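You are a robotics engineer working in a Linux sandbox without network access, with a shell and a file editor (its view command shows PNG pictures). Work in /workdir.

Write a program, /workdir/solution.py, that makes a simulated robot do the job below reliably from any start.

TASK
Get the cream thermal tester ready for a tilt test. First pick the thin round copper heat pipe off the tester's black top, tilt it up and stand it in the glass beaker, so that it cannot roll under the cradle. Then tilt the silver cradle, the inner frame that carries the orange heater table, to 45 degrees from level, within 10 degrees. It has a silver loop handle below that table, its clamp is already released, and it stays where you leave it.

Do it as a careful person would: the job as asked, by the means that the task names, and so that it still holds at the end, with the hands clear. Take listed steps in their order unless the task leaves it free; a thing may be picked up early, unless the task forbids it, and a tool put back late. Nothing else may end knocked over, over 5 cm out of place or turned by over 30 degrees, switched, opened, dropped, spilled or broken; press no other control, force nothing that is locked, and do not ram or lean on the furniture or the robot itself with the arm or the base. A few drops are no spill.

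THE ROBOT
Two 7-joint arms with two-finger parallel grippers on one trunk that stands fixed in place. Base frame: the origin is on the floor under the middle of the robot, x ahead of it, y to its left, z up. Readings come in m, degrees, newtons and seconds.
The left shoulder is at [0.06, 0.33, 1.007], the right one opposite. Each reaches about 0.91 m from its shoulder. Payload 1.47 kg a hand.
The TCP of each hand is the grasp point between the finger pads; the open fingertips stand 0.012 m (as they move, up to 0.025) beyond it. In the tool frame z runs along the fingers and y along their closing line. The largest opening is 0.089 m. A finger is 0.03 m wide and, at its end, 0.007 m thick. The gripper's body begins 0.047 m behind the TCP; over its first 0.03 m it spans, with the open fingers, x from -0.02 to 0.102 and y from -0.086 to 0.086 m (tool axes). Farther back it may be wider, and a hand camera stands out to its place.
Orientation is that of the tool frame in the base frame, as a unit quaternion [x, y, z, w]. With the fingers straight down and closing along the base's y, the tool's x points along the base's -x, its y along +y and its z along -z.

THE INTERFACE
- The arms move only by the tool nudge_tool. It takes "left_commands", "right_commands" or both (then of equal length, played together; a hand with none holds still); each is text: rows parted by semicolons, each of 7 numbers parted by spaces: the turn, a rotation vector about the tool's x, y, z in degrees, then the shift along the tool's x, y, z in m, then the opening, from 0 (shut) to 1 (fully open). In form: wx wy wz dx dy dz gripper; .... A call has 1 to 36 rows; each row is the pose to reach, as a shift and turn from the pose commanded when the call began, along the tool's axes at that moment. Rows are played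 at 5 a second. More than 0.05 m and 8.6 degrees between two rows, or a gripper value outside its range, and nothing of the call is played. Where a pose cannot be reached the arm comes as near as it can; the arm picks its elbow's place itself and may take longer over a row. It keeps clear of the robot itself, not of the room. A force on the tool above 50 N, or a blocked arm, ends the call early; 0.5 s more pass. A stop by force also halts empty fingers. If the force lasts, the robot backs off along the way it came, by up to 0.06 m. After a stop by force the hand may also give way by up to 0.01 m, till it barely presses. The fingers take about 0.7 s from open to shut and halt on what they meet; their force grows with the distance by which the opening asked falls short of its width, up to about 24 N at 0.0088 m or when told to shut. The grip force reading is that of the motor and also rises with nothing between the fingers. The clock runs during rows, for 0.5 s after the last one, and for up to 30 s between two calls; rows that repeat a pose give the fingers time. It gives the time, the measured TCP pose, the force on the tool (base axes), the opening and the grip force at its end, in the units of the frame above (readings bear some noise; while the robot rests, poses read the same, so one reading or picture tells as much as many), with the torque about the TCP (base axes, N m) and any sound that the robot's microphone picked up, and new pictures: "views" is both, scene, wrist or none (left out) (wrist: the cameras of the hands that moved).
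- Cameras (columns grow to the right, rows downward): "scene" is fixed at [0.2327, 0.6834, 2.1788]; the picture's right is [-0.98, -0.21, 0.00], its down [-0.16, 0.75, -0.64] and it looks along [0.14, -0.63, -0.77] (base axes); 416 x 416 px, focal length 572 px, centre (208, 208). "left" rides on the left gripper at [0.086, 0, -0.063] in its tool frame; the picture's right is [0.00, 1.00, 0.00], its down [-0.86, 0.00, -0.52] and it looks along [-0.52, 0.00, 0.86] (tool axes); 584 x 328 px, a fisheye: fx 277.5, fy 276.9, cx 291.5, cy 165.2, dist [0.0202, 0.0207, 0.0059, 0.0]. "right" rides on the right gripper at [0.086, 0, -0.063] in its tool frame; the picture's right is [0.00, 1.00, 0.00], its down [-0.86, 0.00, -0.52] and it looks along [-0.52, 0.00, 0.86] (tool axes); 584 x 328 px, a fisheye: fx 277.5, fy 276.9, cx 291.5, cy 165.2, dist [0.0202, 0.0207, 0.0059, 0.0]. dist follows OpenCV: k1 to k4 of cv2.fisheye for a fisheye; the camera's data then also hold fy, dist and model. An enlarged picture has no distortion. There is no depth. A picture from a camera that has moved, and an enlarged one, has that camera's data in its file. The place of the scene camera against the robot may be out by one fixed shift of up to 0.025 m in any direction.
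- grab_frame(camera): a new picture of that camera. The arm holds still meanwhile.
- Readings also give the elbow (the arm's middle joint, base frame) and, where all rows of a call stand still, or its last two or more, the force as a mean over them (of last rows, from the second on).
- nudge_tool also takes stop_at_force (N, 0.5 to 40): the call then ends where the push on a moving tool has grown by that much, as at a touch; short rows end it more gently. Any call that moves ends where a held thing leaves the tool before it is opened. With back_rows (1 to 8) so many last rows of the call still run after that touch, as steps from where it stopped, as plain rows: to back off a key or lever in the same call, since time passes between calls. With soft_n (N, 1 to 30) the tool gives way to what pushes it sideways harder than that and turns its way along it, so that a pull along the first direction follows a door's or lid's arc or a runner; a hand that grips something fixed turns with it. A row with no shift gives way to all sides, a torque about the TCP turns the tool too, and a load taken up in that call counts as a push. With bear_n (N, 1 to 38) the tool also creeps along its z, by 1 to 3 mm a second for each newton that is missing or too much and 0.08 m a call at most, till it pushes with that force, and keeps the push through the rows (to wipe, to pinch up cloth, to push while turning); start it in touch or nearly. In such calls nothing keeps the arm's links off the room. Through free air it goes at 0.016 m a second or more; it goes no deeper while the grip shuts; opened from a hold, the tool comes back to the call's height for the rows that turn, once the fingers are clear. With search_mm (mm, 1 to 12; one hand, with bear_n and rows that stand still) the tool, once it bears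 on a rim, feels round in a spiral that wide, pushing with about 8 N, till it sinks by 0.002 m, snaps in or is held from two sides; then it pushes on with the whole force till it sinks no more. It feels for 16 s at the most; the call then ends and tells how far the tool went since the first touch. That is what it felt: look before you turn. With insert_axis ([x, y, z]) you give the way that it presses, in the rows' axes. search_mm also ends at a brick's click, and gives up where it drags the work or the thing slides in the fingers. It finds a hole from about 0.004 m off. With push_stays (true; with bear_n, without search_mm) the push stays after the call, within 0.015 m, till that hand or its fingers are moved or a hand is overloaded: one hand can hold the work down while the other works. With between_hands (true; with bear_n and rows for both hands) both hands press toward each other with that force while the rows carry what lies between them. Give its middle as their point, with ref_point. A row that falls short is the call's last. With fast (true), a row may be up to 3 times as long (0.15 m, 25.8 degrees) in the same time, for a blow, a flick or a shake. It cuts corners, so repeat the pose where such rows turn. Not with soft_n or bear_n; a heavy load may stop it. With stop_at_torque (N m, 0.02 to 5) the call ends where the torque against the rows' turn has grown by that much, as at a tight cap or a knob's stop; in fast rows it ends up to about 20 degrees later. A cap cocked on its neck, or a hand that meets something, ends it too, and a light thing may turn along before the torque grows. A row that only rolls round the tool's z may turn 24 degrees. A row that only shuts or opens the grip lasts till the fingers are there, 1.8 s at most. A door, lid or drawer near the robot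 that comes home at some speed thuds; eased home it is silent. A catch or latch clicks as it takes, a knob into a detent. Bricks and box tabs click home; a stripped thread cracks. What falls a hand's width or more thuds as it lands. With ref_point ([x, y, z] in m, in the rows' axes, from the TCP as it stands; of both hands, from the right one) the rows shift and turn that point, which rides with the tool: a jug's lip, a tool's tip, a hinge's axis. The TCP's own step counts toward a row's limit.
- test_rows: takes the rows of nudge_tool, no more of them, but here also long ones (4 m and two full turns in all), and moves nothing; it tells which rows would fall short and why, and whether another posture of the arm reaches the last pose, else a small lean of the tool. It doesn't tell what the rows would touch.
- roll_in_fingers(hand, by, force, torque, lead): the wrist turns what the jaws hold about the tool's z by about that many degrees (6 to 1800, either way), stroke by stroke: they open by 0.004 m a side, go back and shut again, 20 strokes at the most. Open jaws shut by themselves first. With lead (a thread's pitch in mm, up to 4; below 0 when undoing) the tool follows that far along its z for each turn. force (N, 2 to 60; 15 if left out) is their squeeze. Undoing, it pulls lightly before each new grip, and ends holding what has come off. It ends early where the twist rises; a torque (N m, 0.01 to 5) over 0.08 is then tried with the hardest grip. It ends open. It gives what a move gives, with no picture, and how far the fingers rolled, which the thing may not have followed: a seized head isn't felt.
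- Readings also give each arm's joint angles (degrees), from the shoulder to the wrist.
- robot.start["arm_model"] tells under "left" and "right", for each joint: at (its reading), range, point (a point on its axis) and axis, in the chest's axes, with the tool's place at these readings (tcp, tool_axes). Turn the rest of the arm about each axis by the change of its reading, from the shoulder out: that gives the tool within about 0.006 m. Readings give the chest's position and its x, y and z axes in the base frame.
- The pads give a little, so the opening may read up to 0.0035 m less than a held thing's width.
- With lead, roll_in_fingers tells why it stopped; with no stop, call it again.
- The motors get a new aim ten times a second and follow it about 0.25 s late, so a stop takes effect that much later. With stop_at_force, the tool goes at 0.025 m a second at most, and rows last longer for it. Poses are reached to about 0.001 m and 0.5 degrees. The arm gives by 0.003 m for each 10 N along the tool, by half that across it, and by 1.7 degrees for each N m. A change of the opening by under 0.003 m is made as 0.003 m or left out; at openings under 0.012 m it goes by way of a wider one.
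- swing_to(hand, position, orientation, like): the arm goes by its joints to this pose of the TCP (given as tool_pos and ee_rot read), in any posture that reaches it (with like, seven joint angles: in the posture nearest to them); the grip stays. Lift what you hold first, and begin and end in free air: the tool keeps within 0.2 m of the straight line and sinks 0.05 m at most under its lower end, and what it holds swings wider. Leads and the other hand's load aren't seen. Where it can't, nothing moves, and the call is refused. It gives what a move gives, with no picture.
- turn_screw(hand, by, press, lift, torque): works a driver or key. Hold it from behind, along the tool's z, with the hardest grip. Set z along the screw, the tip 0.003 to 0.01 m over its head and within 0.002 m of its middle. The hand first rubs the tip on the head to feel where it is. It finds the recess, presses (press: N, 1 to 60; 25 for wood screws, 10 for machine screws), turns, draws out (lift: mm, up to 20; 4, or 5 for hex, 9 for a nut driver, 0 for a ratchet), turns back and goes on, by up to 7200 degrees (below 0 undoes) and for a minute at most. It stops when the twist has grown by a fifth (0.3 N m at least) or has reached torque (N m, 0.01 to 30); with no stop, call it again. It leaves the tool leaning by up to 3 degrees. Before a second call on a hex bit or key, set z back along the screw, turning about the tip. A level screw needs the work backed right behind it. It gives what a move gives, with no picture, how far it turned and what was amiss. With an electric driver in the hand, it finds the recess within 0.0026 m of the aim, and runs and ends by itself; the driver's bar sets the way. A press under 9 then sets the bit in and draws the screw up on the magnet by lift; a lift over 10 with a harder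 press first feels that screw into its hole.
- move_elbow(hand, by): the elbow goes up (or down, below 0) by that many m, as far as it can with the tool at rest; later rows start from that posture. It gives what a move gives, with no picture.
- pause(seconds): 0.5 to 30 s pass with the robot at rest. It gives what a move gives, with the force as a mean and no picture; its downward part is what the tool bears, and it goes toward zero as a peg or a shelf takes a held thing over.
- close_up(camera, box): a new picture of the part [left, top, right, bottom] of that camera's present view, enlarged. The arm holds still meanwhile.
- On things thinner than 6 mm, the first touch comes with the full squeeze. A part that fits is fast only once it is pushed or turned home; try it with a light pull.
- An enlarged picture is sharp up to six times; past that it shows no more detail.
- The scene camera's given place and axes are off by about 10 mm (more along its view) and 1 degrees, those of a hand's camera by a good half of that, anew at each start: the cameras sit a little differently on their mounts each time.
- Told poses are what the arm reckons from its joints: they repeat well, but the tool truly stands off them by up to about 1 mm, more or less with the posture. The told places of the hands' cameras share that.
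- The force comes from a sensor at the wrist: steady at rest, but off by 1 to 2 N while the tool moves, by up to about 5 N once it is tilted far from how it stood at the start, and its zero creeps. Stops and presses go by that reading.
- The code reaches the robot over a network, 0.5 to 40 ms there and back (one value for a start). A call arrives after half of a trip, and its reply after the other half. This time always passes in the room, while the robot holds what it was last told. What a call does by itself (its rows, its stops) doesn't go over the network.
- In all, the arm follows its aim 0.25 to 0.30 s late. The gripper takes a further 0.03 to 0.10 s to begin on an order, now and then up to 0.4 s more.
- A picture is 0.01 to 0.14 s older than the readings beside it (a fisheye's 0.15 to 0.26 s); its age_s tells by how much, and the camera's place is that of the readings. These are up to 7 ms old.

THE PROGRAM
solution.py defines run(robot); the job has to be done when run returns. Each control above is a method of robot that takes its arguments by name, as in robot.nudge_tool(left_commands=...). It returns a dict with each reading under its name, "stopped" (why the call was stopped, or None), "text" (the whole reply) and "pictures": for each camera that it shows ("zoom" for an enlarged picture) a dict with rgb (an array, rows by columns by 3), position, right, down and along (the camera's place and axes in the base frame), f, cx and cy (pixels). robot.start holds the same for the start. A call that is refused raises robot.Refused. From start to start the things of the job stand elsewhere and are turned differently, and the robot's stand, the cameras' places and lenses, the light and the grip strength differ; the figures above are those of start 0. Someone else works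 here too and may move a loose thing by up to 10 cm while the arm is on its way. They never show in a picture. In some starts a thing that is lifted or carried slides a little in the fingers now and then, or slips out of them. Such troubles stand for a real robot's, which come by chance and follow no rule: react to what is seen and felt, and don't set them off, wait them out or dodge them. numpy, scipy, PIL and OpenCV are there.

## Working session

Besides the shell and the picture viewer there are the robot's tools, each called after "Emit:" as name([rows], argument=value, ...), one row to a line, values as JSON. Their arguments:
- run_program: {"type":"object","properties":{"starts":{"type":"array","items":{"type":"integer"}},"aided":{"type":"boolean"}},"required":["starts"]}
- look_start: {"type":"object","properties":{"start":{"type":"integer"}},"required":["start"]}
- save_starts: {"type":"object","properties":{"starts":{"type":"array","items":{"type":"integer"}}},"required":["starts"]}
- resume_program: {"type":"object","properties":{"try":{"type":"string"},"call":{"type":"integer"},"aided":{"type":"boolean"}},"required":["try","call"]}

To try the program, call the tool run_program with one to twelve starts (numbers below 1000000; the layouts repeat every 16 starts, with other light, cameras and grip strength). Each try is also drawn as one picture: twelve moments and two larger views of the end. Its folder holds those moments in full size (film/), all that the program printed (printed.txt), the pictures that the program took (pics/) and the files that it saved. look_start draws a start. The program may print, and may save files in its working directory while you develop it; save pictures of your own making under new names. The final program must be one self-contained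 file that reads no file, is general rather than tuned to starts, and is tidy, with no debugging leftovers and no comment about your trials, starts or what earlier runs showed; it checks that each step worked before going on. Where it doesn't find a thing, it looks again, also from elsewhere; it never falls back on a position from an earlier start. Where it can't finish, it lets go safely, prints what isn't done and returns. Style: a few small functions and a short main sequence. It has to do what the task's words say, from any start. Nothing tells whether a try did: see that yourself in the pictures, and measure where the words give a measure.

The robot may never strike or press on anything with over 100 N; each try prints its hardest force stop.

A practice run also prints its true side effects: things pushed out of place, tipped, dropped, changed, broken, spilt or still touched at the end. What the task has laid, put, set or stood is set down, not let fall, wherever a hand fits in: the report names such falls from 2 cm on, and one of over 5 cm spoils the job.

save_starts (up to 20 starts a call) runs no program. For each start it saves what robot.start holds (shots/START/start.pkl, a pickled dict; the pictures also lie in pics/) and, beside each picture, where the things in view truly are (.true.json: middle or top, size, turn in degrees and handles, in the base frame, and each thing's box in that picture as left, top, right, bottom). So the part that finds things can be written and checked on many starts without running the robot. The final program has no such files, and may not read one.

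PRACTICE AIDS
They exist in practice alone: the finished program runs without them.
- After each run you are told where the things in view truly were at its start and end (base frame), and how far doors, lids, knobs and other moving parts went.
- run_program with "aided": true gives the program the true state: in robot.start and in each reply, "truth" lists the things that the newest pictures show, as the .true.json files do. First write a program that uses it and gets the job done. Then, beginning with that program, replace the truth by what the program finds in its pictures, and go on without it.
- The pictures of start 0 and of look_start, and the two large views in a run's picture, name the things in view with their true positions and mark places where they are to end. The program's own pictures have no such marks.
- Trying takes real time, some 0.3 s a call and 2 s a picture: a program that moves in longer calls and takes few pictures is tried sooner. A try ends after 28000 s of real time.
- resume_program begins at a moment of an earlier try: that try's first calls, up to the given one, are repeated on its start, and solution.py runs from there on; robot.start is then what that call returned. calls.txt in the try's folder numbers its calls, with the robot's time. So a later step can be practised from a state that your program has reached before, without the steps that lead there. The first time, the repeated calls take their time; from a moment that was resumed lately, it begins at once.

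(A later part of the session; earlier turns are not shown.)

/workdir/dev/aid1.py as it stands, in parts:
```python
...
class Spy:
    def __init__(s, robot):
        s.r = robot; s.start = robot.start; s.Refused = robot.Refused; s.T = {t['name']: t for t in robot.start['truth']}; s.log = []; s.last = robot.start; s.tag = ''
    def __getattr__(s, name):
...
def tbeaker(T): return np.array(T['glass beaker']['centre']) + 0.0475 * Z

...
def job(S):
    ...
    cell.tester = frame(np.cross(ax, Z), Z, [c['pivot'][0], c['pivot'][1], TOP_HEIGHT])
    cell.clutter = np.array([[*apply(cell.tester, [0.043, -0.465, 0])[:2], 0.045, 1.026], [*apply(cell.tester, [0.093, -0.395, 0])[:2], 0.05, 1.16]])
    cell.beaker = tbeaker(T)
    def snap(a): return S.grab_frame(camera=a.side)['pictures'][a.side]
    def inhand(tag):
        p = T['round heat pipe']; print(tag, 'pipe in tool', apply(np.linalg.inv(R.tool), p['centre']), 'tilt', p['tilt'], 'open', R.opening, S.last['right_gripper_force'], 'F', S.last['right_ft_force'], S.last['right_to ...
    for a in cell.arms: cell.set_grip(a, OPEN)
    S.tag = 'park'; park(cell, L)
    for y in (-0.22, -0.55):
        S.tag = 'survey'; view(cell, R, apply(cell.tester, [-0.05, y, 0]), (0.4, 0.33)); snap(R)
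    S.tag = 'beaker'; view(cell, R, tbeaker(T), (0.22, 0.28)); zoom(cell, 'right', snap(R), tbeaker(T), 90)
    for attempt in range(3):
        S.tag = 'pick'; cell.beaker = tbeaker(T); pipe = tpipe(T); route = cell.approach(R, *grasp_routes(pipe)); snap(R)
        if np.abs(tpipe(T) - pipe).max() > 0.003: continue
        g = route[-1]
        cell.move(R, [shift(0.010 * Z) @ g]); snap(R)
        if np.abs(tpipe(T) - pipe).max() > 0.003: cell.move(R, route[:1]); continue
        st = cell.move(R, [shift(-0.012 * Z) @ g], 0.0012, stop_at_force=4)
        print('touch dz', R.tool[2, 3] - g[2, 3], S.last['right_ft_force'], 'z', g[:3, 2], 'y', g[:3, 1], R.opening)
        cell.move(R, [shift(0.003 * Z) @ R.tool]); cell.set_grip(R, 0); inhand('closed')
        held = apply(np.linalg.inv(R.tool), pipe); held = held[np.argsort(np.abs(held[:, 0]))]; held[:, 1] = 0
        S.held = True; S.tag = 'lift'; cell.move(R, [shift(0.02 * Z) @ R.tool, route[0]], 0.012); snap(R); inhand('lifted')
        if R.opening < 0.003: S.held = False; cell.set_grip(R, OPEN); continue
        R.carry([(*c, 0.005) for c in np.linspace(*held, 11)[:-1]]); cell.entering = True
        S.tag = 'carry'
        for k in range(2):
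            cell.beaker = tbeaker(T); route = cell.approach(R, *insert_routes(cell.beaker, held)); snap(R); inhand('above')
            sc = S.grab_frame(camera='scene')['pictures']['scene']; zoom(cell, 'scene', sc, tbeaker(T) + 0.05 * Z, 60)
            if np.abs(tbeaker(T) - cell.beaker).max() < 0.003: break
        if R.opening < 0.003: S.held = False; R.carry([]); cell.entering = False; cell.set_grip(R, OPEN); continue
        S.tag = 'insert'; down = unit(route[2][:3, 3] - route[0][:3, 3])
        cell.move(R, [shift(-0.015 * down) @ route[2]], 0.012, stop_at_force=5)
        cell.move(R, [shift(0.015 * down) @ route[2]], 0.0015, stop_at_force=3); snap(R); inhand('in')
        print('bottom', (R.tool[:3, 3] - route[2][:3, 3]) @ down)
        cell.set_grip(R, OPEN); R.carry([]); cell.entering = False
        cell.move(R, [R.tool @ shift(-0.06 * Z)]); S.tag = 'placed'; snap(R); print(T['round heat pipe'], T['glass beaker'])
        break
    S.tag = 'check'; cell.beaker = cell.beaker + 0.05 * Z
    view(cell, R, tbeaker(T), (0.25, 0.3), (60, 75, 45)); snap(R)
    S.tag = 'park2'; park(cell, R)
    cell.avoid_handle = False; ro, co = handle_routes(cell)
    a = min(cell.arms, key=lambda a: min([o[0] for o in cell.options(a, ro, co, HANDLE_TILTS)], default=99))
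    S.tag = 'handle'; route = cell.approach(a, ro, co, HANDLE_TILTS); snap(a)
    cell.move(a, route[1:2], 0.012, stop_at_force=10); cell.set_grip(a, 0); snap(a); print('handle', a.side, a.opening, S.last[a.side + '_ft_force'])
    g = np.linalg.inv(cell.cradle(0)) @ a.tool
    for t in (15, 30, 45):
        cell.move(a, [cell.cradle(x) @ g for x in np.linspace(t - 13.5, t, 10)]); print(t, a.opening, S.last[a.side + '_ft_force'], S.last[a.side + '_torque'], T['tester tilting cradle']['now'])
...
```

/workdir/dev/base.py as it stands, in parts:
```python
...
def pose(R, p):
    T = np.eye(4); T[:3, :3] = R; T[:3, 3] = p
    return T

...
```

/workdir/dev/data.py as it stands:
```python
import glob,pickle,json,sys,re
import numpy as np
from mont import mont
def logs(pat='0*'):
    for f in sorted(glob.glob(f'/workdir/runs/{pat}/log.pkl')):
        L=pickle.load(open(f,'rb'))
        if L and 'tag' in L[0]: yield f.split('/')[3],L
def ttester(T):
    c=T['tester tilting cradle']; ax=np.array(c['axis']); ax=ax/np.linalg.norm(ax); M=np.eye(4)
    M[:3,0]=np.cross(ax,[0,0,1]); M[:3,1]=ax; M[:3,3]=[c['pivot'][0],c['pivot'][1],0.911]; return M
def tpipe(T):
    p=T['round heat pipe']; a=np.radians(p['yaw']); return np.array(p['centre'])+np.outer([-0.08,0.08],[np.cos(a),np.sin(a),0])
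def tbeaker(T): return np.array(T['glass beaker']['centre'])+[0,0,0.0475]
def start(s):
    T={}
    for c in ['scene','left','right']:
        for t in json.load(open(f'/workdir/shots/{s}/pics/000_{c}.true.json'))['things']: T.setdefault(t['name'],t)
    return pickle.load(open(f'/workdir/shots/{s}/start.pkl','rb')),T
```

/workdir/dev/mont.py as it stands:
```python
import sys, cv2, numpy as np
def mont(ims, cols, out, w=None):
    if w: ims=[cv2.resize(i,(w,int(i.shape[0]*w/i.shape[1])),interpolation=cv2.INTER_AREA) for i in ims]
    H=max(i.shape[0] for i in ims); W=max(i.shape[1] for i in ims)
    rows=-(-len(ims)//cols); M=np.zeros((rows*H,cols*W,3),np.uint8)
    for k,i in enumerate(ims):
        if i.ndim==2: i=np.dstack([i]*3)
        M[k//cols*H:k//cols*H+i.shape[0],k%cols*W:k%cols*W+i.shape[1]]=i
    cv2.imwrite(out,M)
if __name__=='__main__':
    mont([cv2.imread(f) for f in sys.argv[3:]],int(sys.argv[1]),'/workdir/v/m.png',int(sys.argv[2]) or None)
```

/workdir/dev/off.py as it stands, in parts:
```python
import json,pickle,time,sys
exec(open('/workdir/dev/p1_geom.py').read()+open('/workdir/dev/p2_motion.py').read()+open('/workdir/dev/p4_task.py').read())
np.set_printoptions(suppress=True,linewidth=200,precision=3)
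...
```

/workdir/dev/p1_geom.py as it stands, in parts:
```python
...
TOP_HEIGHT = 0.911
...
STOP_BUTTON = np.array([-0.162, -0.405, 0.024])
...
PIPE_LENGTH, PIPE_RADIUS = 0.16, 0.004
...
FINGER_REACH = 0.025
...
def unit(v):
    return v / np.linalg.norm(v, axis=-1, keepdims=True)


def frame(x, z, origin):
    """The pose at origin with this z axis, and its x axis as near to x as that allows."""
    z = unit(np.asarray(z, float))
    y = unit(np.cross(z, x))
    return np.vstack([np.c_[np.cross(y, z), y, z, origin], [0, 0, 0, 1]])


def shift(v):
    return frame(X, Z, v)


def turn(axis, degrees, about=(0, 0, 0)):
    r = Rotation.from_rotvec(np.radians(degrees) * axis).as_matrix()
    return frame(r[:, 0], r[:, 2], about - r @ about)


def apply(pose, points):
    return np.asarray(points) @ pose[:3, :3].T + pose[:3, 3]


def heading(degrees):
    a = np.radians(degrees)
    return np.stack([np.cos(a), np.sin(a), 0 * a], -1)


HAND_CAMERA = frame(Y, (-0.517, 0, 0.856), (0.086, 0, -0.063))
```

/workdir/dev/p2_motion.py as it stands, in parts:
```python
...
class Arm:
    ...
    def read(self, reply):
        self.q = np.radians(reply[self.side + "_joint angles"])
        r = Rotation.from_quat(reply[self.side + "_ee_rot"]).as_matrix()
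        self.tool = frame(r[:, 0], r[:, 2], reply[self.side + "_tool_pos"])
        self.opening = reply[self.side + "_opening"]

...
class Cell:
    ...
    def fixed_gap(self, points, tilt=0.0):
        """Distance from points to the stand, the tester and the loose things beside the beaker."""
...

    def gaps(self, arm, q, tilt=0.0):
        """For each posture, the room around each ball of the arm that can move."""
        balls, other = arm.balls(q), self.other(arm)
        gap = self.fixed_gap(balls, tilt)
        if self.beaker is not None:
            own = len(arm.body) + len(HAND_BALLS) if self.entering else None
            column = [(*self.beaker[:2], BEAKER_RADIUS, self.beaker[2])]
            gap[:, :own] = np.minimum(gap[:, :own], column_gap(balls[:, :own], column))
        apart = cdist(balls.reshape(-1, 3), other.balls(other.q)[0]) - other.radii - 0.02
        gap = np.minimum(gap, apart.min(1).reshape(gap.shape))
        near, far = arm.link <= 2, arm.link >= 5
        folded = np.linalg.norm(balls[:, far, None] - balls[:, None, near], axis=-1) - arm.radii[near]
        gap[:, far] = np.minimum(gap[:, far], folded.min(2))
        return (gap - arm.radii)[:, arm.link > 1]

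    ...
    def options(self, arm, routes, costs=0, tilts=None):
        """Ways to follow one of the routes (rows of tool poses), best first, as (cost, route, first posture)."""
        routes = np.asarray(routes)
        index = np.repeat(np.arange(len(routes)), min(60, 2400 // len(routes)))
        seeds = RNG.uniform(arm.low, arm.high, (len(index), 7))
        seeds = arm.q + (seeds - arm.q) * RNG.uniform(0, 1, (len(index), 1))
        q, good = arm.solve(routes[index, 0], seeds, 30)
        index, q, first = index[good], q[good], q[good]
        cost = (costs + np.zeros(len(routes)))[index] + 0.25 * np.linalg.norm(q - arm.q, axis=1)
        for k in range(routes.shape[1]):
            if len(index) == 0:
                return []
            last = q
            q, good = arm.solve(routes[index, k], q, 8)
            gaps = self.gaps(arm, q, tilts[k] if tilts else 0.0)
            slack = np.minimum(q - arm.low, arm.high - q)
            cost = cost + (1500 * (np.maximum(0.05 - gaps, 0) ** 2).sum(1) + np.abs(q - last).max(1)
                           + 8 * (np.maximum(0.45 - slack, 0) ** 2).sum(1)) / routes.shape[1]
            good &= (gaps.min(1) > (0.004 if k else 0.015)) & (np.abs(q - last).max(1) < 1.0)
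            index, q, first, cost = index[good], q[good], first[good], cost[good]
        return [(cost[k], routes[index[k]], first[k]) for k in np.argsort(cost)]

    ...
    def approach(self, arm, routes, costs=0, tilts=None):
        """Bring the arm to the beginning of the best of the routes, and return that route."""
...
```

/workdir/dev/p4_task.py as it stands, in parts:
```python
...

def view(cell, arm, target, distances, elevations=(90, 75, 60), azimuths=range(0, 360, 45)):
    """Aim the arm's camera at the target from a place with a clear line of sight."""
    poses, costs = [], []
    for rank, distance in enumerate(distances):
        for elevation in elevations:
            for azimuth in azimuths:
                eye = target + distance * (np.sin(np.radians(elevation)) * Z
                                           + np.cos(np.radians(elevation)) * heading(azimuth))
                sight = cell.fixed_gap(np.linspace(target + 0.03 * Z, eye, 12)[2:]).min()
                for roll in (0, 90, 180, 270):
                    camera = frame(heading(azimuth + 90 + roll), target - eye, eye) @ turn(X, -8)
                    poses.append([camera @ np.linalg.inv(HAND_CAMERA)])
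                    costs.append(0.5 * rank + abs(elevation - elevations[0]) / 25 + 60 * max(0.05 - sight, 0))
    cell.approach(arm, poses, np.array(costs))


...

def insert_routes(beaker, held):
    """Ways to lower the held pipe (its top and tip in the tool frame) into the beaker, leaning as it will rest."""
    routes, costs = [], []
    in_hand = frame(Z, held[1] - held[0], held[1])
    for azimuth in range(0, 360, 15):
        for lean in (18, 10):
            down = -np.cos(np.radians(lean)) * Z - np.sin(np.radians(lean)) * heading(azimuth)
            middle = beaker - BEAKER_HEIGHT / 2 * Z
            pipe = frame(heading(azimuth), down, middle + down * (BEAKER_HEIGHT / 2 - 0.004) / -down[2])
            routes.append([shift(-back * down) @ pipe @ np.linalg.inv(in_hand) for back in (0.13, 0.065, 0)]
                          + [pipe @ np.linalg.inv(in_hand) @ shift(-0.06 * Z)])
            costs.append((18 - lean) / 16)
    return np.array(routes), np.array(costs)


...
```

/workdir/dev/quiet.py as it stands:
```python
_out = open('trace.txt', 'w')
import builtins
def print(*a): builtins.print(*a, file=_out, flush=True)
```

```bash
cd /workdir/dev; cat base.py | head -60; python - <<'E'
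from data import *
import cv2
ims=[]
for s in (0,2,5,9):
    st,T=start(s)
    ims.append(cv2.resize(st['pictures']['scene']['rgb'][...,::-1],(584,584)))
    ims.append(np.vstack([st['pictures']['right']['rgb'][...,::-1],st['pictures']['left']['rgb'][...,::-1]])[:656])
mont(ims,4,'../v/m.png')
print({k:(v if k!='rgb' else v.shape) for k,v in st['pictures']['right'].items()})
print({k:(v if k!='rgb' else v.shape) for k,v in st['pictures']['scene'].items()})
E
```

```text
import numpy as np, cv2, pickle, os, time
from scipy.spatial.transform import Rotation as Rot

def unit(v):
    v = np.asarray(v, float)
    return v / np.linalg.norm(v, axis=-1, keepdims=True)

def pose(R, p):
    T = np.eye(4); T[:3, :3] = R; T[:3, 3] = p
    return T

class Arm:
    def __init__(s, start, hand):
        m = start['arm_model'][hand]
        C = np.array(start['chest axes']).T; o = np.array(start['chest position'])
        s.hand = hand
        s.at = np.radians(m['at']); s.lo, s.hi = np.radians(m['range']).T
        s.point = np.array(m['point']) @ C.T + o
        s.axis = unit(m['axis']) @ C.T
        s.tool = pose(Rot.from_matrix(C @ np.array(m['tool_axes']).T).as_matrix(), C @ m['tcp'] + o)
    def links(s, q):
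        q = np.atleast_2d(q); T = np.tile(np.eye(4), (len(q), 1, 1)); out = []
        for i in range(7):
            S = np.tile(np.eye(4), (len(q), 1, 1))
            S[:, :3, :3] = Rot.from_rotvec(np.outer(q[:, i] - s.at[i], s.axis[i])).as_matrix()
            S[:, :3, 3] = s.point[i] - S[:, :3, :3] @ s.point[i]
            T = T @ S; out.append(T)
        return np.stack(out, 1)
    def fk(s, q):
        return s.links(q)[:, 6] @ s.tool
    def ik(s, goal, q, n=60):
        q = np.array(np.atleast_2d(q), float)
        for _ in range(n):
            L = s.links(q); T = L[:, 6] @ s.tool
            e = np.concatenate([goal[..., :3, 3] - T[:, :3, 3], 0.3 * Rot.from_matrix(goal[..., :3, :3] @ T[:, :3, :3].transpose(0, 2, 1)).as_rotvec()], 1)
            a = np.einsum('nkij,kj->nki', L[:, :, :3, :3], s.axis)
            p = np.einsum('nkij,kj->nki', L[:, :, :3, :3], s.point) + L[:, :, :3, 3]
            J = np.concatenate([np.cross(a, T[:, None, :3, 3] - p), 0.3 * a], 2)
            d = (J @ np.linalg.solve(J.transpose(0, 2, 1) @ J + 1e-4 * np.eye(6), e[..., None]))[..., 0]
            d *= np.minimum(1, 0.4 / (np.abs(d).max(1, keepdims=True) + 1e-9))
            q = np.clip(q + d, s.lo, s.hi)
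        return q, np.linalg.norm(e, axis=1)

CAM = pose(Rot.from_matrix(np.array([[0, 1, 0], [-0.856, 0, -0.517], [-0.517, 0, 0.856]]).T).as_matrix(), [0.086, 0, -0.063])

def look_at(eye, target, down=(0, 0, -1)):
    z = unit(np.subtract(target, eye)); x = unit(np.cross(down, z))
    return pose(np.c_[x, np.cross(z, x), z], eye) @ np.linalg.inv(CAM)

def tool_of(r, hand):
    return pose(Rot.from_quat(r[hand + '_ee_rot']).as_matrix(), r[hand + '_tool_pos'])

def project(pic, P):
    d = np.asarray(P, float) - pic['position']
    x, y, z = d @ pic['right'], d @ pic['down'], d @ pic['along']
    if pic.get('model') == 'fisheye':
        r = np.hypot(x, y) + 1e-9; t = np.arctan2(r, z); k = pic['dist']
        s = t * (1 + k[0] * t**2 + k[1] * t**4 + k[2] * t**6 + k[3] * t**8) / r
    else:
        s = 1 / np.maximum(z, 1e-6)
{'position': array([ 0.2412, -0.3301,  1.2921]), 'right': array([-1.1e-03,  1.0e+00,  6.0e-04]), 'down': array([8.555e-01, 6.000e-04, 5.178e-01]), 'along': array([ 0.5178,  0.0011, -0.8555]), 'f': 277.5, 'cx': 291.5, 'cy': 165.2, 'fy': 276.9, 'dist': array([0.0202, 0.0207, 0.0059, 0.    ]), 'model': 'fisheye', 'age_s': 0.251, 'rgb': (328, 584, 3)}
{'position': array([ 0.4684, -0.7109,  1.7651]), 'right': array([0.9997, 0.0243, 0.    ]), 'down': array([ 0.0148, -0.609 , -0.793 ]), 'along': array([-0.0193,  0.7928, -0.6092]), 'f': 457.4, 'cx': 208.0, 'cy': 208.0, 'age_s': 0.034, 'rgb': (416, 416, 3)}
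```

View /workdir/v/m.png

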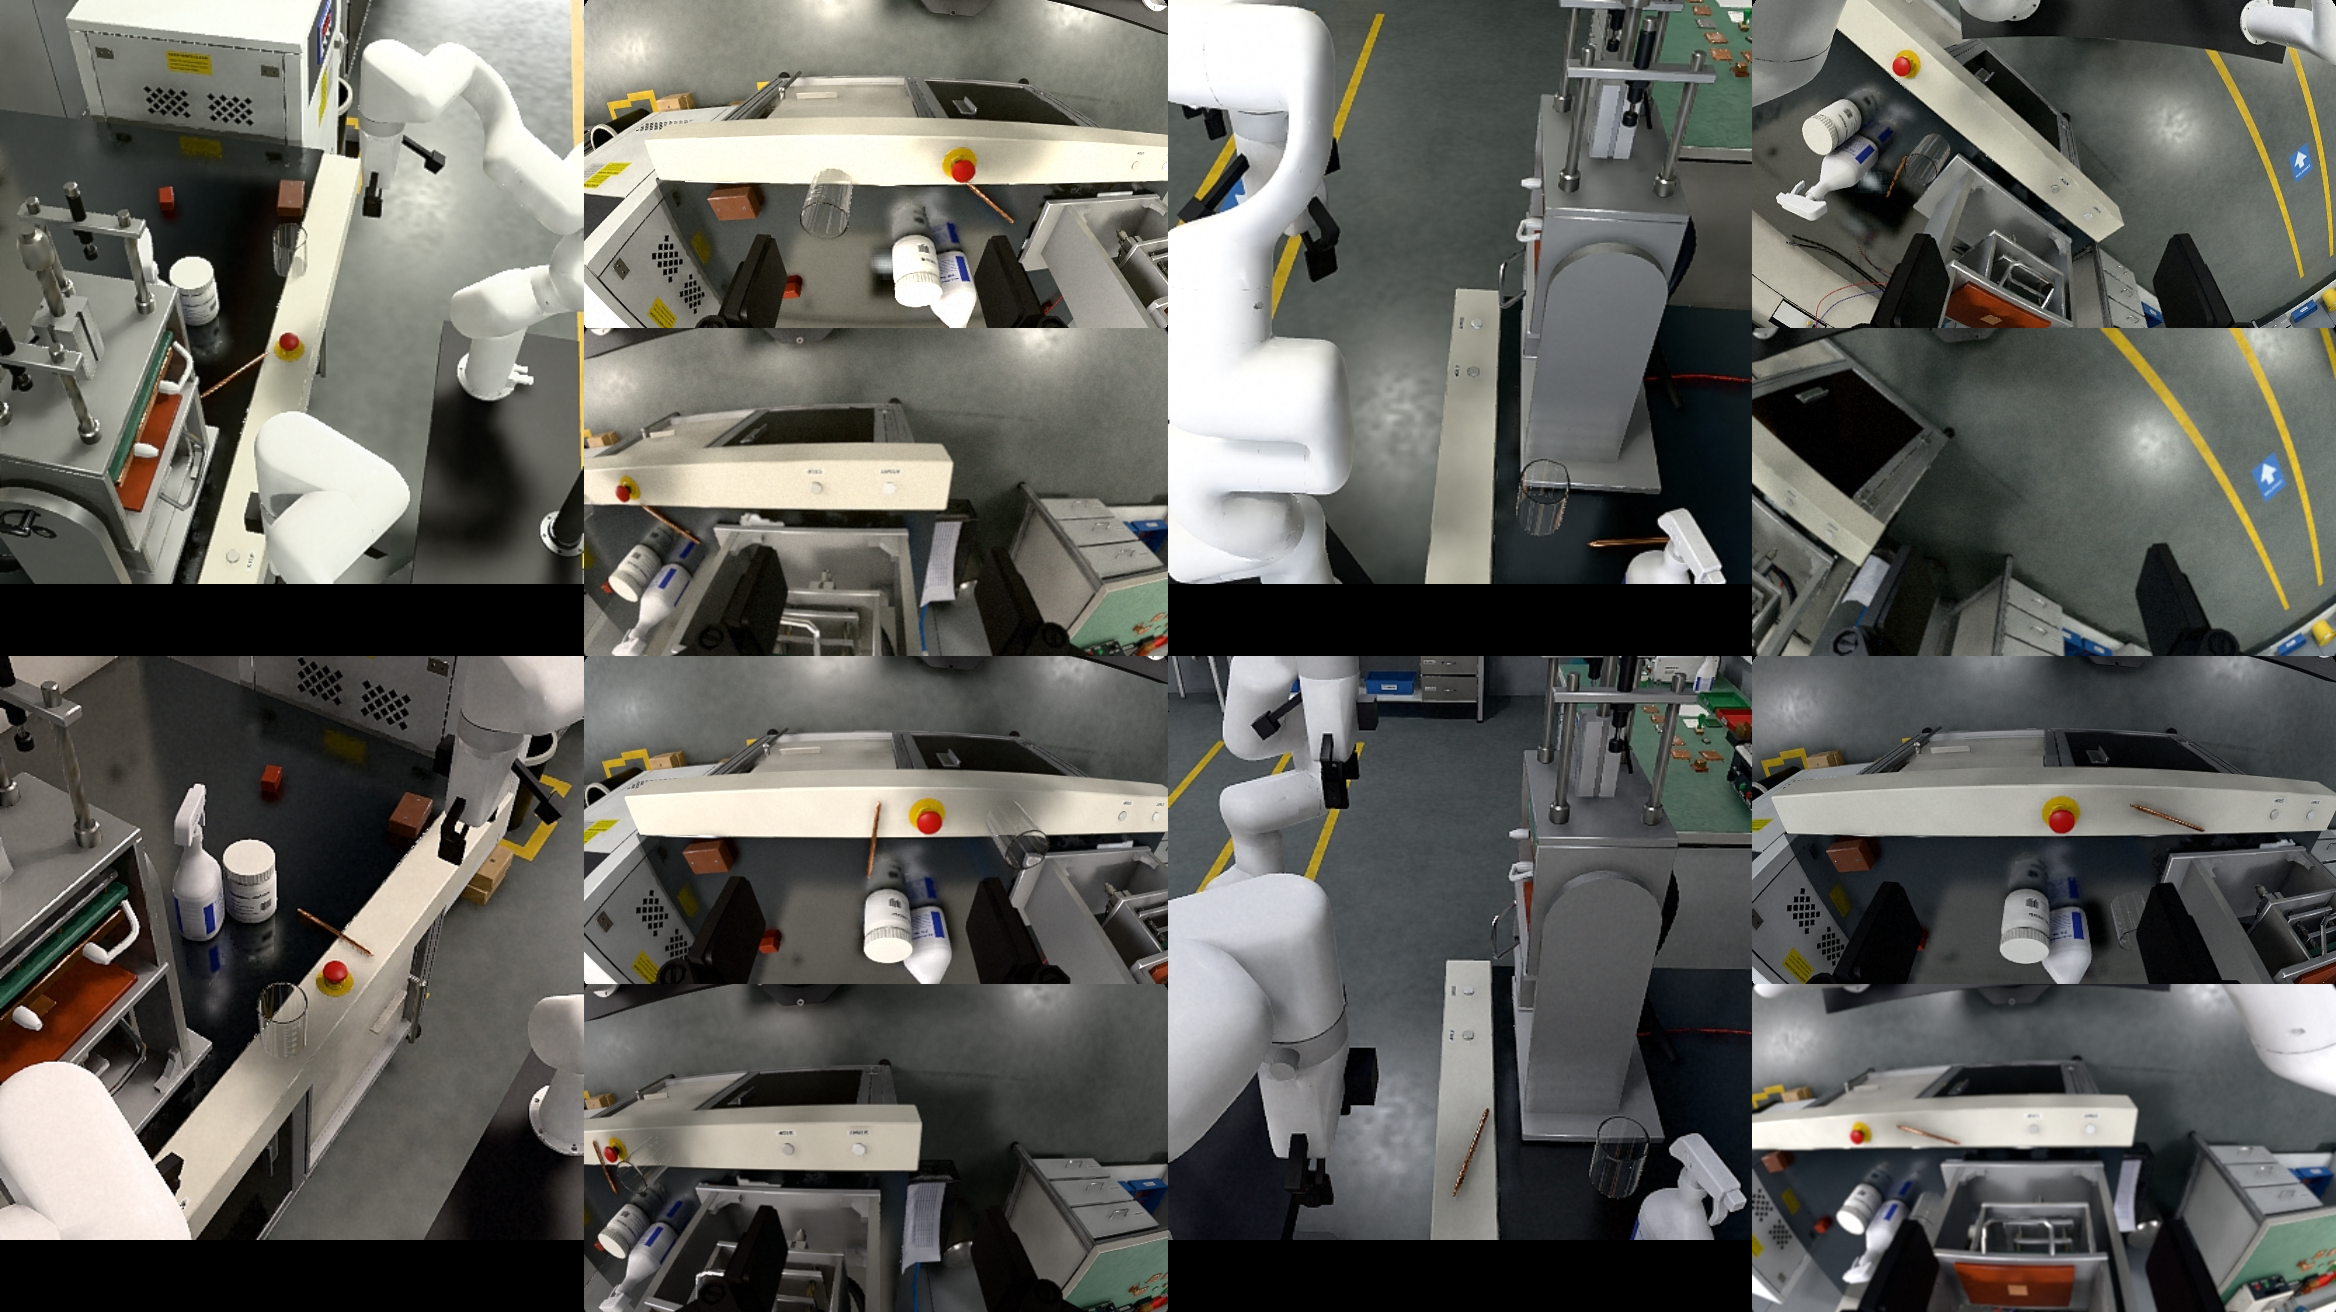

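Emit:
save_starts(starts=[100,101,102,103,104,105,106,107,108,109,110,111,112,113,114,115,120,130,136,146])

```text
shots/100: start.pkl, pics/000_scene.true.json, pics/000_right.true.json, pics/000_left.true.json
shots/101: start.pkl, pics/000_scene.true.json, pics/000_right.true.json, pics/000_left.true.json
shots/102: start.pkl, pics/000_scene.true.json, pics/000_right.true.json, pics/000_left.true.json
shots/103: start.pkl, pics/000_scene.true.json, pics/000_right.true.json, pics/000_left.true.json
shots/104: start.pkl, pics/000_scene.true.json, pics/000_right.true.json, pics/000_left.true.json
shots/105: start.pkl, pics/000_scene.true.json, pics/000_right.true.json, pics/000_left.true.json
shots/106: start.pkl, pics/000_scene.true.json, pics/000_right.true.json, pics/000_left.true.json
shots/107: start.pkl, pics/000_scene.true.json, pics/000_right.true.json, pics/000_left.true.json
shots/108: start.pkl, pics/000_scene.true.json, pics/000_right.true.json, pics/000_left.true.json
shots/109: start.pkl, pics/000_scene.true.json, pics/000_right.true.json, pics/000_left.true.json
shots/110: start.pkl, pics/000_scene.true.json, pics/000_right.true.json, pics/000_left.true.json
shots/111: start.pkl, pics/000_scene.true.json, pics/000_right.true.json, pics/000_left.true.json
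shots/112: start.pkl, pics/000_scene.true.json, pics/000_right.true.json, pics/000_left.true.json
shots/113: start.pkl, pics/000_scene.true.json, pics/000_right.true.json, pics/000_left.true.json
shots/114: start.pkl, pics/000_scene.true.json, pics/000_right.true.json, pics/000_left.true.json
shots/115: start.pkl, pics/000_scene.true.json, pics/000_right.true.json, pics/000_left.true.json
shots/120: start.pkl, pics/000_scene.true.json, pics/000_right.true.json, pics/000_left.true.json
shots/130: start.pkl, pics/000_scene.true.json, pics/000_right.true.json, pics/000_left.true.json
shots/136: start.pkl, pics/000_scene.true.json, pics/000_right.true.json, pics/000_left.true.json
shots/146: start.pkl, pics/000_scene.true.json, pics/000_right.true.json, pics/000_left.true.json
```

```bash
cd /workdir/dev; python - <<'E'
from data import *
import cv2
ims=[]
for name,L in logs('009_start2[013]'):
    for e in L:
        if e['tag'] in('carry','insert','placed','check') and e['cam']=='right': ims.append(e['pic']['rgb'][...,::-1])
print(len(ims))
mont(ims,4,'../v/m.png',480)
E
```

```text
12
```

View /workdir/v/m.png

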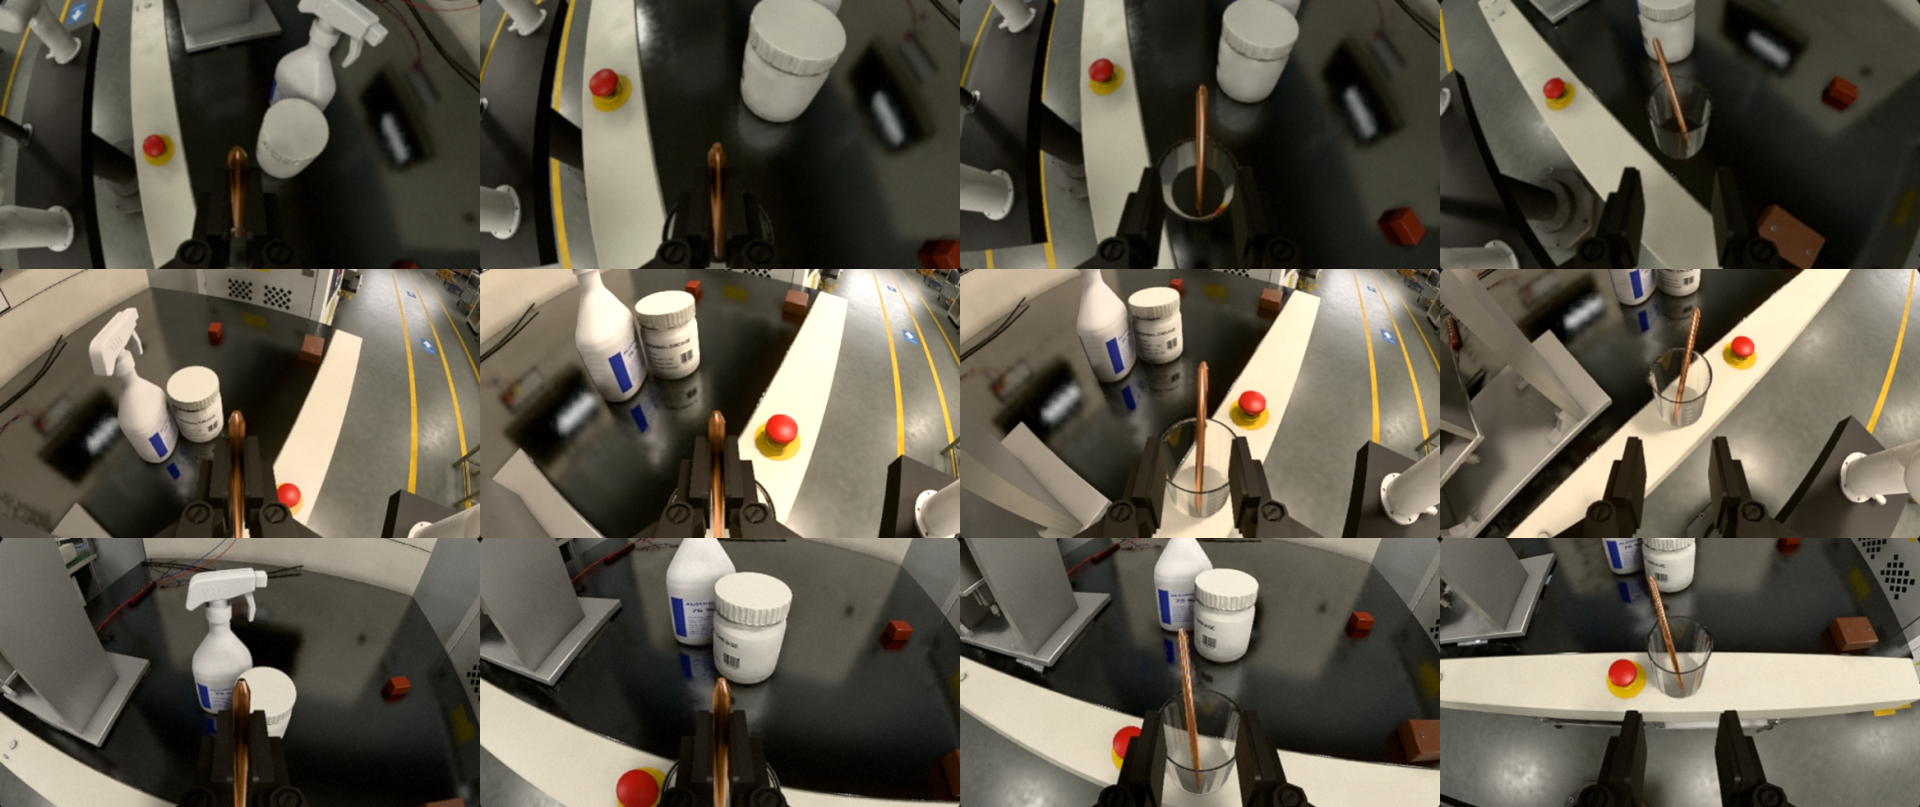

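```bash
cd /workdir/dev; cat > p3a.py <<'E'
# ---------------------------------------------------------------- seeing

def project(picture, points):
    """The column and row at which a picture shows each point."""
    x, y, z = ((points - picture["position"]) @ picture[axis] for axis in ("right", "down", "along"))
    if picture.get("model") == "fisheye":
        r = np.hypot(x, y) + 1e-9
        angle = np.arctan2(r, z)
        scale = angle * np.polyval([*picture["dist"][::-1], 1], angle ** 2) / r
    else:
        scale = 1 / np.maximum(z, 1e-6)
    return picture["cx"] + picture["f"] * x * scale, picture["cy"] + picture.get("fy", picture["f"]) * y * scale


def behind_fingers(picture, points):
    """Which points the fingers hide from the camera on their hand."""
    eye = HAND_CAMERA[:3, 3]
    rays = apply(np.linalg.inv(picture["tool"]), points) - eye
    reach = (0.015 - eye[0]) / np.minimum(rays[..., 0], -1e-6)
    aside, ahead = np.abs(reach * rays[..., 1]) - picture["opening"] / 2, eye[2] + reach * rays[..., 2]
    return (ahead < FINGER_REACH + 0.003) & (aside > -0.005) & (aside < 0.02 + 0.4 * (FINGER_REACH - ahead)) & (reach < 1)


def colours(picture, points):
    """The logarithms of red, green and blue at the points; NaN where the picture does not show them."""
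    column, row = (np.reshape(v, (-1, points.shape[-2])).astype(np.float32) for v in project(picture, points))
    image = np.log(picture["rgb"].astype(np.float32) + 12)
    values = cv2.remap(image, column, row, cv2.INTER_LINEAR, borderValue=(np.nan,) * 3).reshape(points.shape)
    if "tool" in picture:
        values[behind_fingers(picture, points)] = np.nan
    return np.moveaxis(values, -1, 0)


def grid(pose, xs, ys, step):
    """Points over a rectangle in the x-y plane of the pose."""
    x, y = np.meshgrid(np.arange(*xs, step), np.arange(*ys, step), indexing="ij")
    return apply(pose, np.stack([x, y, 0 * x], -1))


def peaks(score, count, size):
    """Indices of the highest local maxima."""
    spots = np.argwhere(score == ndimage.maximum_filter(score, size))
    return [tuple(k) for k in spots[np.argsort(-score[tuple(spots.T)])[:count]]]


def tester_pose(x, y, yaw):
    """The tester's frame for its stop button at x, y."""
    return frame(heading(yaw), Z, (x, y, TOP_HEIGHT)) @ shift(-STOP_BUTTON * (X + Y))


def tester_fit(picture, poses):
    """How well a picture shows the red stop button and the cream strip's edge for each pose: two values up to 1."""
    def at(points):
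        return colours(picture, np.array([apply(pose, points) for pose in poses]))

    ring = heading(np.arange(0, 360, 15))
    cap, around = (at(STOP_BUTTON + radius * ring) for radius in (0.016, 0.026))
    red = np.clip(cap[0] - cap[1], 0, 1) - np.clip(around[0] - around[1], 0, 1)
    edge = np.linspace((STRIP_EDGE, -0.9, 0), (STRIP_EDGE, 0.2, 0), 110)
    step = sum(np.clip(at(edge - d * X)[1] - at(edge + d * X)[1], -0.7, 0.7) for d in (0.002, 0.005, 0.01)) / 2.1
    return np.nan_to_num(red).mean(1), np.nan_to_num(step).sum(1) / np.maximum(np.isfinite(step).sum(1), 60)


def find_tester(pictures):
    """The tester's frame, or None if no picture shows its stop button and strip."""
    points = grid(shift((TOP_HEIGHT + STOP_BUTTON[2]) * Z), (0.1, 1.1), (-1.0, 0.8), 0.003)
    best, guess = 0.25, None
    for picture in pictures:
        r, g, _ = np.nan_to_num(colours(picture, points))
        red = np.clip(r - g, 0, 1)
        for spot in peaks(ndimage.gaussian_filter(red, 3) - ndimage.gaussian_filter(red, 8), 6, 15):
            places = [(*points[spot][:2], yaw) for yaw in range(-90, 91)]
            fit = np.minimum(*tester_fit(picture, [tester_pose(*place) for place in places]))
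            if fit.max() > best:
                best, guess = fit.max(), places[fit.argmax()]
    if guess is None:
        return None
    for size in (0.004, 0.002, 0.001):
        places = guess + np.array(list(product(range(-2, 3), repeat=3))) * (size, size, 150 * size)
        poses = [tester_pose(*place) for place in places]
        guess = places[np.argmax(sum(sum(tester_fit(picture, poses)) for picture in pictures))]
    global DBG; DBG = best
    return tester_pose(*guess)

E
sed -i 's/^STOP_BUTTON = .*/&\nSTRIP_EDGE = -0.119/' p1_geom.py
cat > load.py <<'E'
import json,pickle,time,sys,glob,os
from data import *
def load(*parts):
    return ''.join(open('/workdir/dev/'+p).read() for p in parts)
import numpy as np
from scipy.spatial.transform import Rotation
np.set_printoptions(suppress=True,linewidth=200,precision=3)
def withtool(pic,state,side):
    if side=='scene': return pic
    M=np.eye(4); M[:3,:3]=Rotation.from_quat(state[side+'_ee_rot']).as_matrix(); M[:3,3]=state[side+'_tool_pos']
    return dict(pic,tool=M,opening=state[side+'_opening'])
STARTS=sorted(int(d) for d in os.listdir('/workdir/shots'))
E
cat > tv1.py <<'E'
from load import *
exec(load('p1_geom.py','p2_motion.py','p3a.py'))
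for s in STARTS:
    st,T=start(s); t0=time.time(); tt=ttester(T); out=[s]
    for cams in (['right','left'],['scene']):
        f=find_tester([withtool(st['pictures'][c],st,c) for c in cams])
        if f is None: out+=[None]; continue
        e=np.linalg.inv(tt)@f; out+=[(e[:2,3]*1000).round().astype(int),round(np.degrees(e[1,0]),1),round(float(DBG),2)]
    print(*out,round(time.time()-t0,1))
E
python tv1.py
```

```text
0 [3 2] 0.1 0.85 [-26 -15] 0.1 0.81 0.9
1 [-2  6] 0.5 0.86 [ -1 -22] 1.4 0.84 0.9
2 [3 2] -0.6 0.84 None 0.9
3 [ 6 -1] -0.4 0.84 [ 2 -9] -0.5 0.87 0.9
4 [-3  4] 0.3 0.88 [-21  20] 1.1 0.85 0.9
5 [ 2 -1] -0.1 0.86 [-3 12] 0.4 0.72 0.9
6 [5 3] -0.4 0.76 [-5 -9] 0.0 0.66 0.9
7 [6 5] 0.1 0.78 [14  4] 0.4 0.55 0.9
8 [1 1] 0.0 0.67 [-5 20] 0.2 0.52 0.9
9 [-2 -4] 0.3 0.89 None 0.8
10 [-3  4] 0.6 0.86 [  0 -35] 0.1 0.74 0.9
11 [-15   4] 0.7 0.85 None 0.8
12 [3 0] -0.1 0.85 None 0.9
13 [ 2 -4] -0.3 0.92 [-2  7] 0.0 0.65 0.9
14 [-1 -4] -0.1 0.87 [ 19 -16] -0.7 0.84 0.9
15 [ 1 -5] -0.1 0.81 [-29  19] -0.3 0.87 0.8
100 [-12   4] 0.7 0.86 [ 1 31] 0.0 0.83 0.9
101 [-9 -7] 0.7 0.93 [-3  3] -0.7 0.88 0.8
102 [-11   4] 0.0 0.89 [14  5] 1.0 0.74 0.8
103 [-4 -4] 0.5 0.89 [ 4 -3] 0.0 0.63 0.8
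104 [10 -9] -0.9 0.71 [-10  11] -0.3 0.85 0.9
105 [ 7 -4] 0.0 0.87 None 0.8
106 [6 7] 0.9 0.86 [ 8 -7] 0.3 0.85 0.9
107 [2 2] 0.1 0.84 None 0.8
108 [ 4 -9] 0.1 0.9 [-30  -4] 0.6 0.87 0.9
109 [-4 -3] 0.4 0.8 [  3 -17] 0.7 0.59 0.9
110 [-1 -3] 0.0 0.86 None 0.8
111 [2 0] 0.1 0.84 [-5 -3] -0.4 0.41 0.9
112 [-9  4] 0.3 0.92 [  2 -53] -0.3 0.83 0.9
113 [-2 -4] 0.1 0.84 [  6 -55] 0.0 0.52 0.9
114 [-2 -4] -0.7 0.81 [-16 -31] 0.7 0.76 0.8
115 [-7 -8] -0.2 0.9 [-4  1] 0.6 0.67 0.9
120 [ 4 -4] 0.3 0.73 [20 -5] -0.4 0.83 0.8
130 [6 9] -1.2 0.86 [17  0] 0.3 0.84 0.9
136 [ 4 12] 1.3 0.83 [ 22 -22] 0.1 0.77 0.9
146 [ 9 -1] -1.1 0.84 [23  0] -1.3 0.88 0.9
```

```bash
cd /workdir/dev; python - <<'E'
s=open('p2_motion.py').read()
s=s.replace("def gaps(self, arm, q, tilt=0.0):","def gaps(self, arm, q, tilt=0.0, entering=False):")
s=s.replace("if self.entering else None","if entering else None")
s=s.replace("    entering = False\n\n","")
s=s.replace("tilts[k] if tilts else 0.0)\n","tilts[k] if tilts else 0.0, entering=k > 0)\n")
open('p2_motion.py','w').write(s)
s=open('p4_task.py').read()
a=s.index("def view("); b=s.index("def insert_routes")
s=s[:a]+'''def view(cell, arm, target, distances, elevations, azimuths=range(0, 360, 45), rolls=(0, 90, 180, 270)):
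    """Aim the arm's camera at the target from a place with a clear line of sight; earlier choices are preferred."""
    poses, costs = [], []
    for (rank, distance), elevation, azimuth in product(enumerate(distances), elevations, azimuths):
        eye = target + distance * (np.sin(np.radians(elevation)) * Z + np.cos(np.radians(elevation)) * heading(azimuth))
        sight = cell.fixed_gap(np.linspace(target + 0.03 * Z, eye, 12)[2:]).min()
        for roll in rolls:
            camera = frame(heading(azimuth + 90 + roll), target - eye, eye) @ turn(X, -8)
            poses.append([camera @ np.linalg.inv(HAND_CAMERA)])
            costs.append(0.5 * rank + abs(elevation - elevations[0]) / 25 + 60 * max(0.05 - sight, 0))
    cell.approach(arm, poses, np.array(costs))


def grasp_routes(pipe):
    """Ways to take the pipe near one end with the fingertips: from above it down to it."""
    routes, costs = [], []
    for (near, far), stub, lean, camera_side in product(
            (pipe, pipe[::-1]), (0.03, 0.02, 0.045), (0, 7, -7, 14, -14, 22, -22), (-1, 1)):
        along = unit(far - near)
        tips = near + stub * along + (0.015 * abs(np.sin(np.radians(lean))) - PIPE_RADIUS) * Z
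        grasp = frame(camera_side * along, -Z, tips) @ turn(Y, lean) @ shift(-FINGER_REACH * Z)
        routes.append([grasp @ shift(-back * Z) for back in (0.12, 0.06, 0.003)])
        costs.append(0.8 * (camera_side > 0) + (lean / 10) ** 2 + 40 * abs(0.03 - stub))
    return np.array(routes), np.array(costs)


'''+s[b:]
open('p4_task.py','w').write(s)
s=open('aid1.py').read()
s=s.replace("""    for y in (-0.22, -0.55):
        S.tag = 'survey'; view(cell, R, apply(cell.tester, [-0.05, y, 0]), (0.4, 0.33)); snap(R)
    S.tag = 'beaker'; view(cell, R, tbeaker(T), (0.22, 0.28)); zoom""","""    yaw = np.degrees(np.arctan2(cell.tester[1, 0], cell.tester[0, 0]))
    for y in (-0.6, -0.42, -0.24):
        S.tag = 'survey'; view(cell, R, apply(cell.tester, [-0.02, y, 0]), (0.4, 0.34), (72, 62), yaw + np.array([165, 180, 195]), (0, 180)); snap(R)
    S.tag = 'beaker'; view(cell, R, tbeaker(T), (0.2, 0.26), (80, 65)); zoom""")
s=s.replace("; cell.entering = True","").replace("; cell.entering = False","")
s=s.replace("stop_at_force=3)","stop_at_force=2)")
s=s.replace("view(cell, R, tbeaker(T), (0.25, 0.3), (60, 75, 45))","view(cell, R, tbeaker(T), (0.25, 0.3), (60, 75, 45))")
s=s.replace("s.log = [];","s.log = [dict(tag='start', cam=c, zoom=False, pic=p, truth=dict(s.T), state={a: b for a, b in robot.start.items() if a not in ('pictures', 'text', 'truth')}) for c, p in robot.start['pictures'].items()];")
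open('aid1.py','w').write(s)
E
cat p1_geom.py p2_motion.py p4_task.py quiet.py aid1.py > ../solution.py; cat ../runs/009_start18/trace.txt | cut -c1-250; ls ../runs/009_start18
```

```text
  stop pick nudge_tool stopped in row 12 (right hand): the force on the tool changed by as much as was asked; the commanded pose now lies on the row's line, as far along as 
touch dz 8.901452859644277e-05 [-0.7, 0.4, 1.1] z [-0.2212 -0.0011 -0.9752] y [-0.6097 -0.7803  0.1392] 0.0353
closed pipe in tool [-0.0483  0.0012  0.0396] tilt 0 open 0.0 17.9 F [-0.3, -0.4, 1.7] [0.02, -0.06, -0.01] 32.5
  stop lift nudge_tool stopped in row 3 (right hand): the held thing left the tool; the commanded pose is now the measured one
lifted pipe in tool [-0.0444 -0.0014  0.0579] tilt 0 open 0.0 18.4 F [-0.3, -0.2, -0.1] [0.04, -0.03, -0.01] 33.4
  MOVED pick nudge_tool round heat pipe [0.46, -0.631, 0.914] -> [0.489, -0.691, 0.914] 142.0 142.0 tcp [0.5051, -0.6623, 0.951] 38.5
FAILED the right arm finds no clear way
calls.txt
film
film.png
log.pkl
pics
printed.txt
solution.py
trace.txt
```

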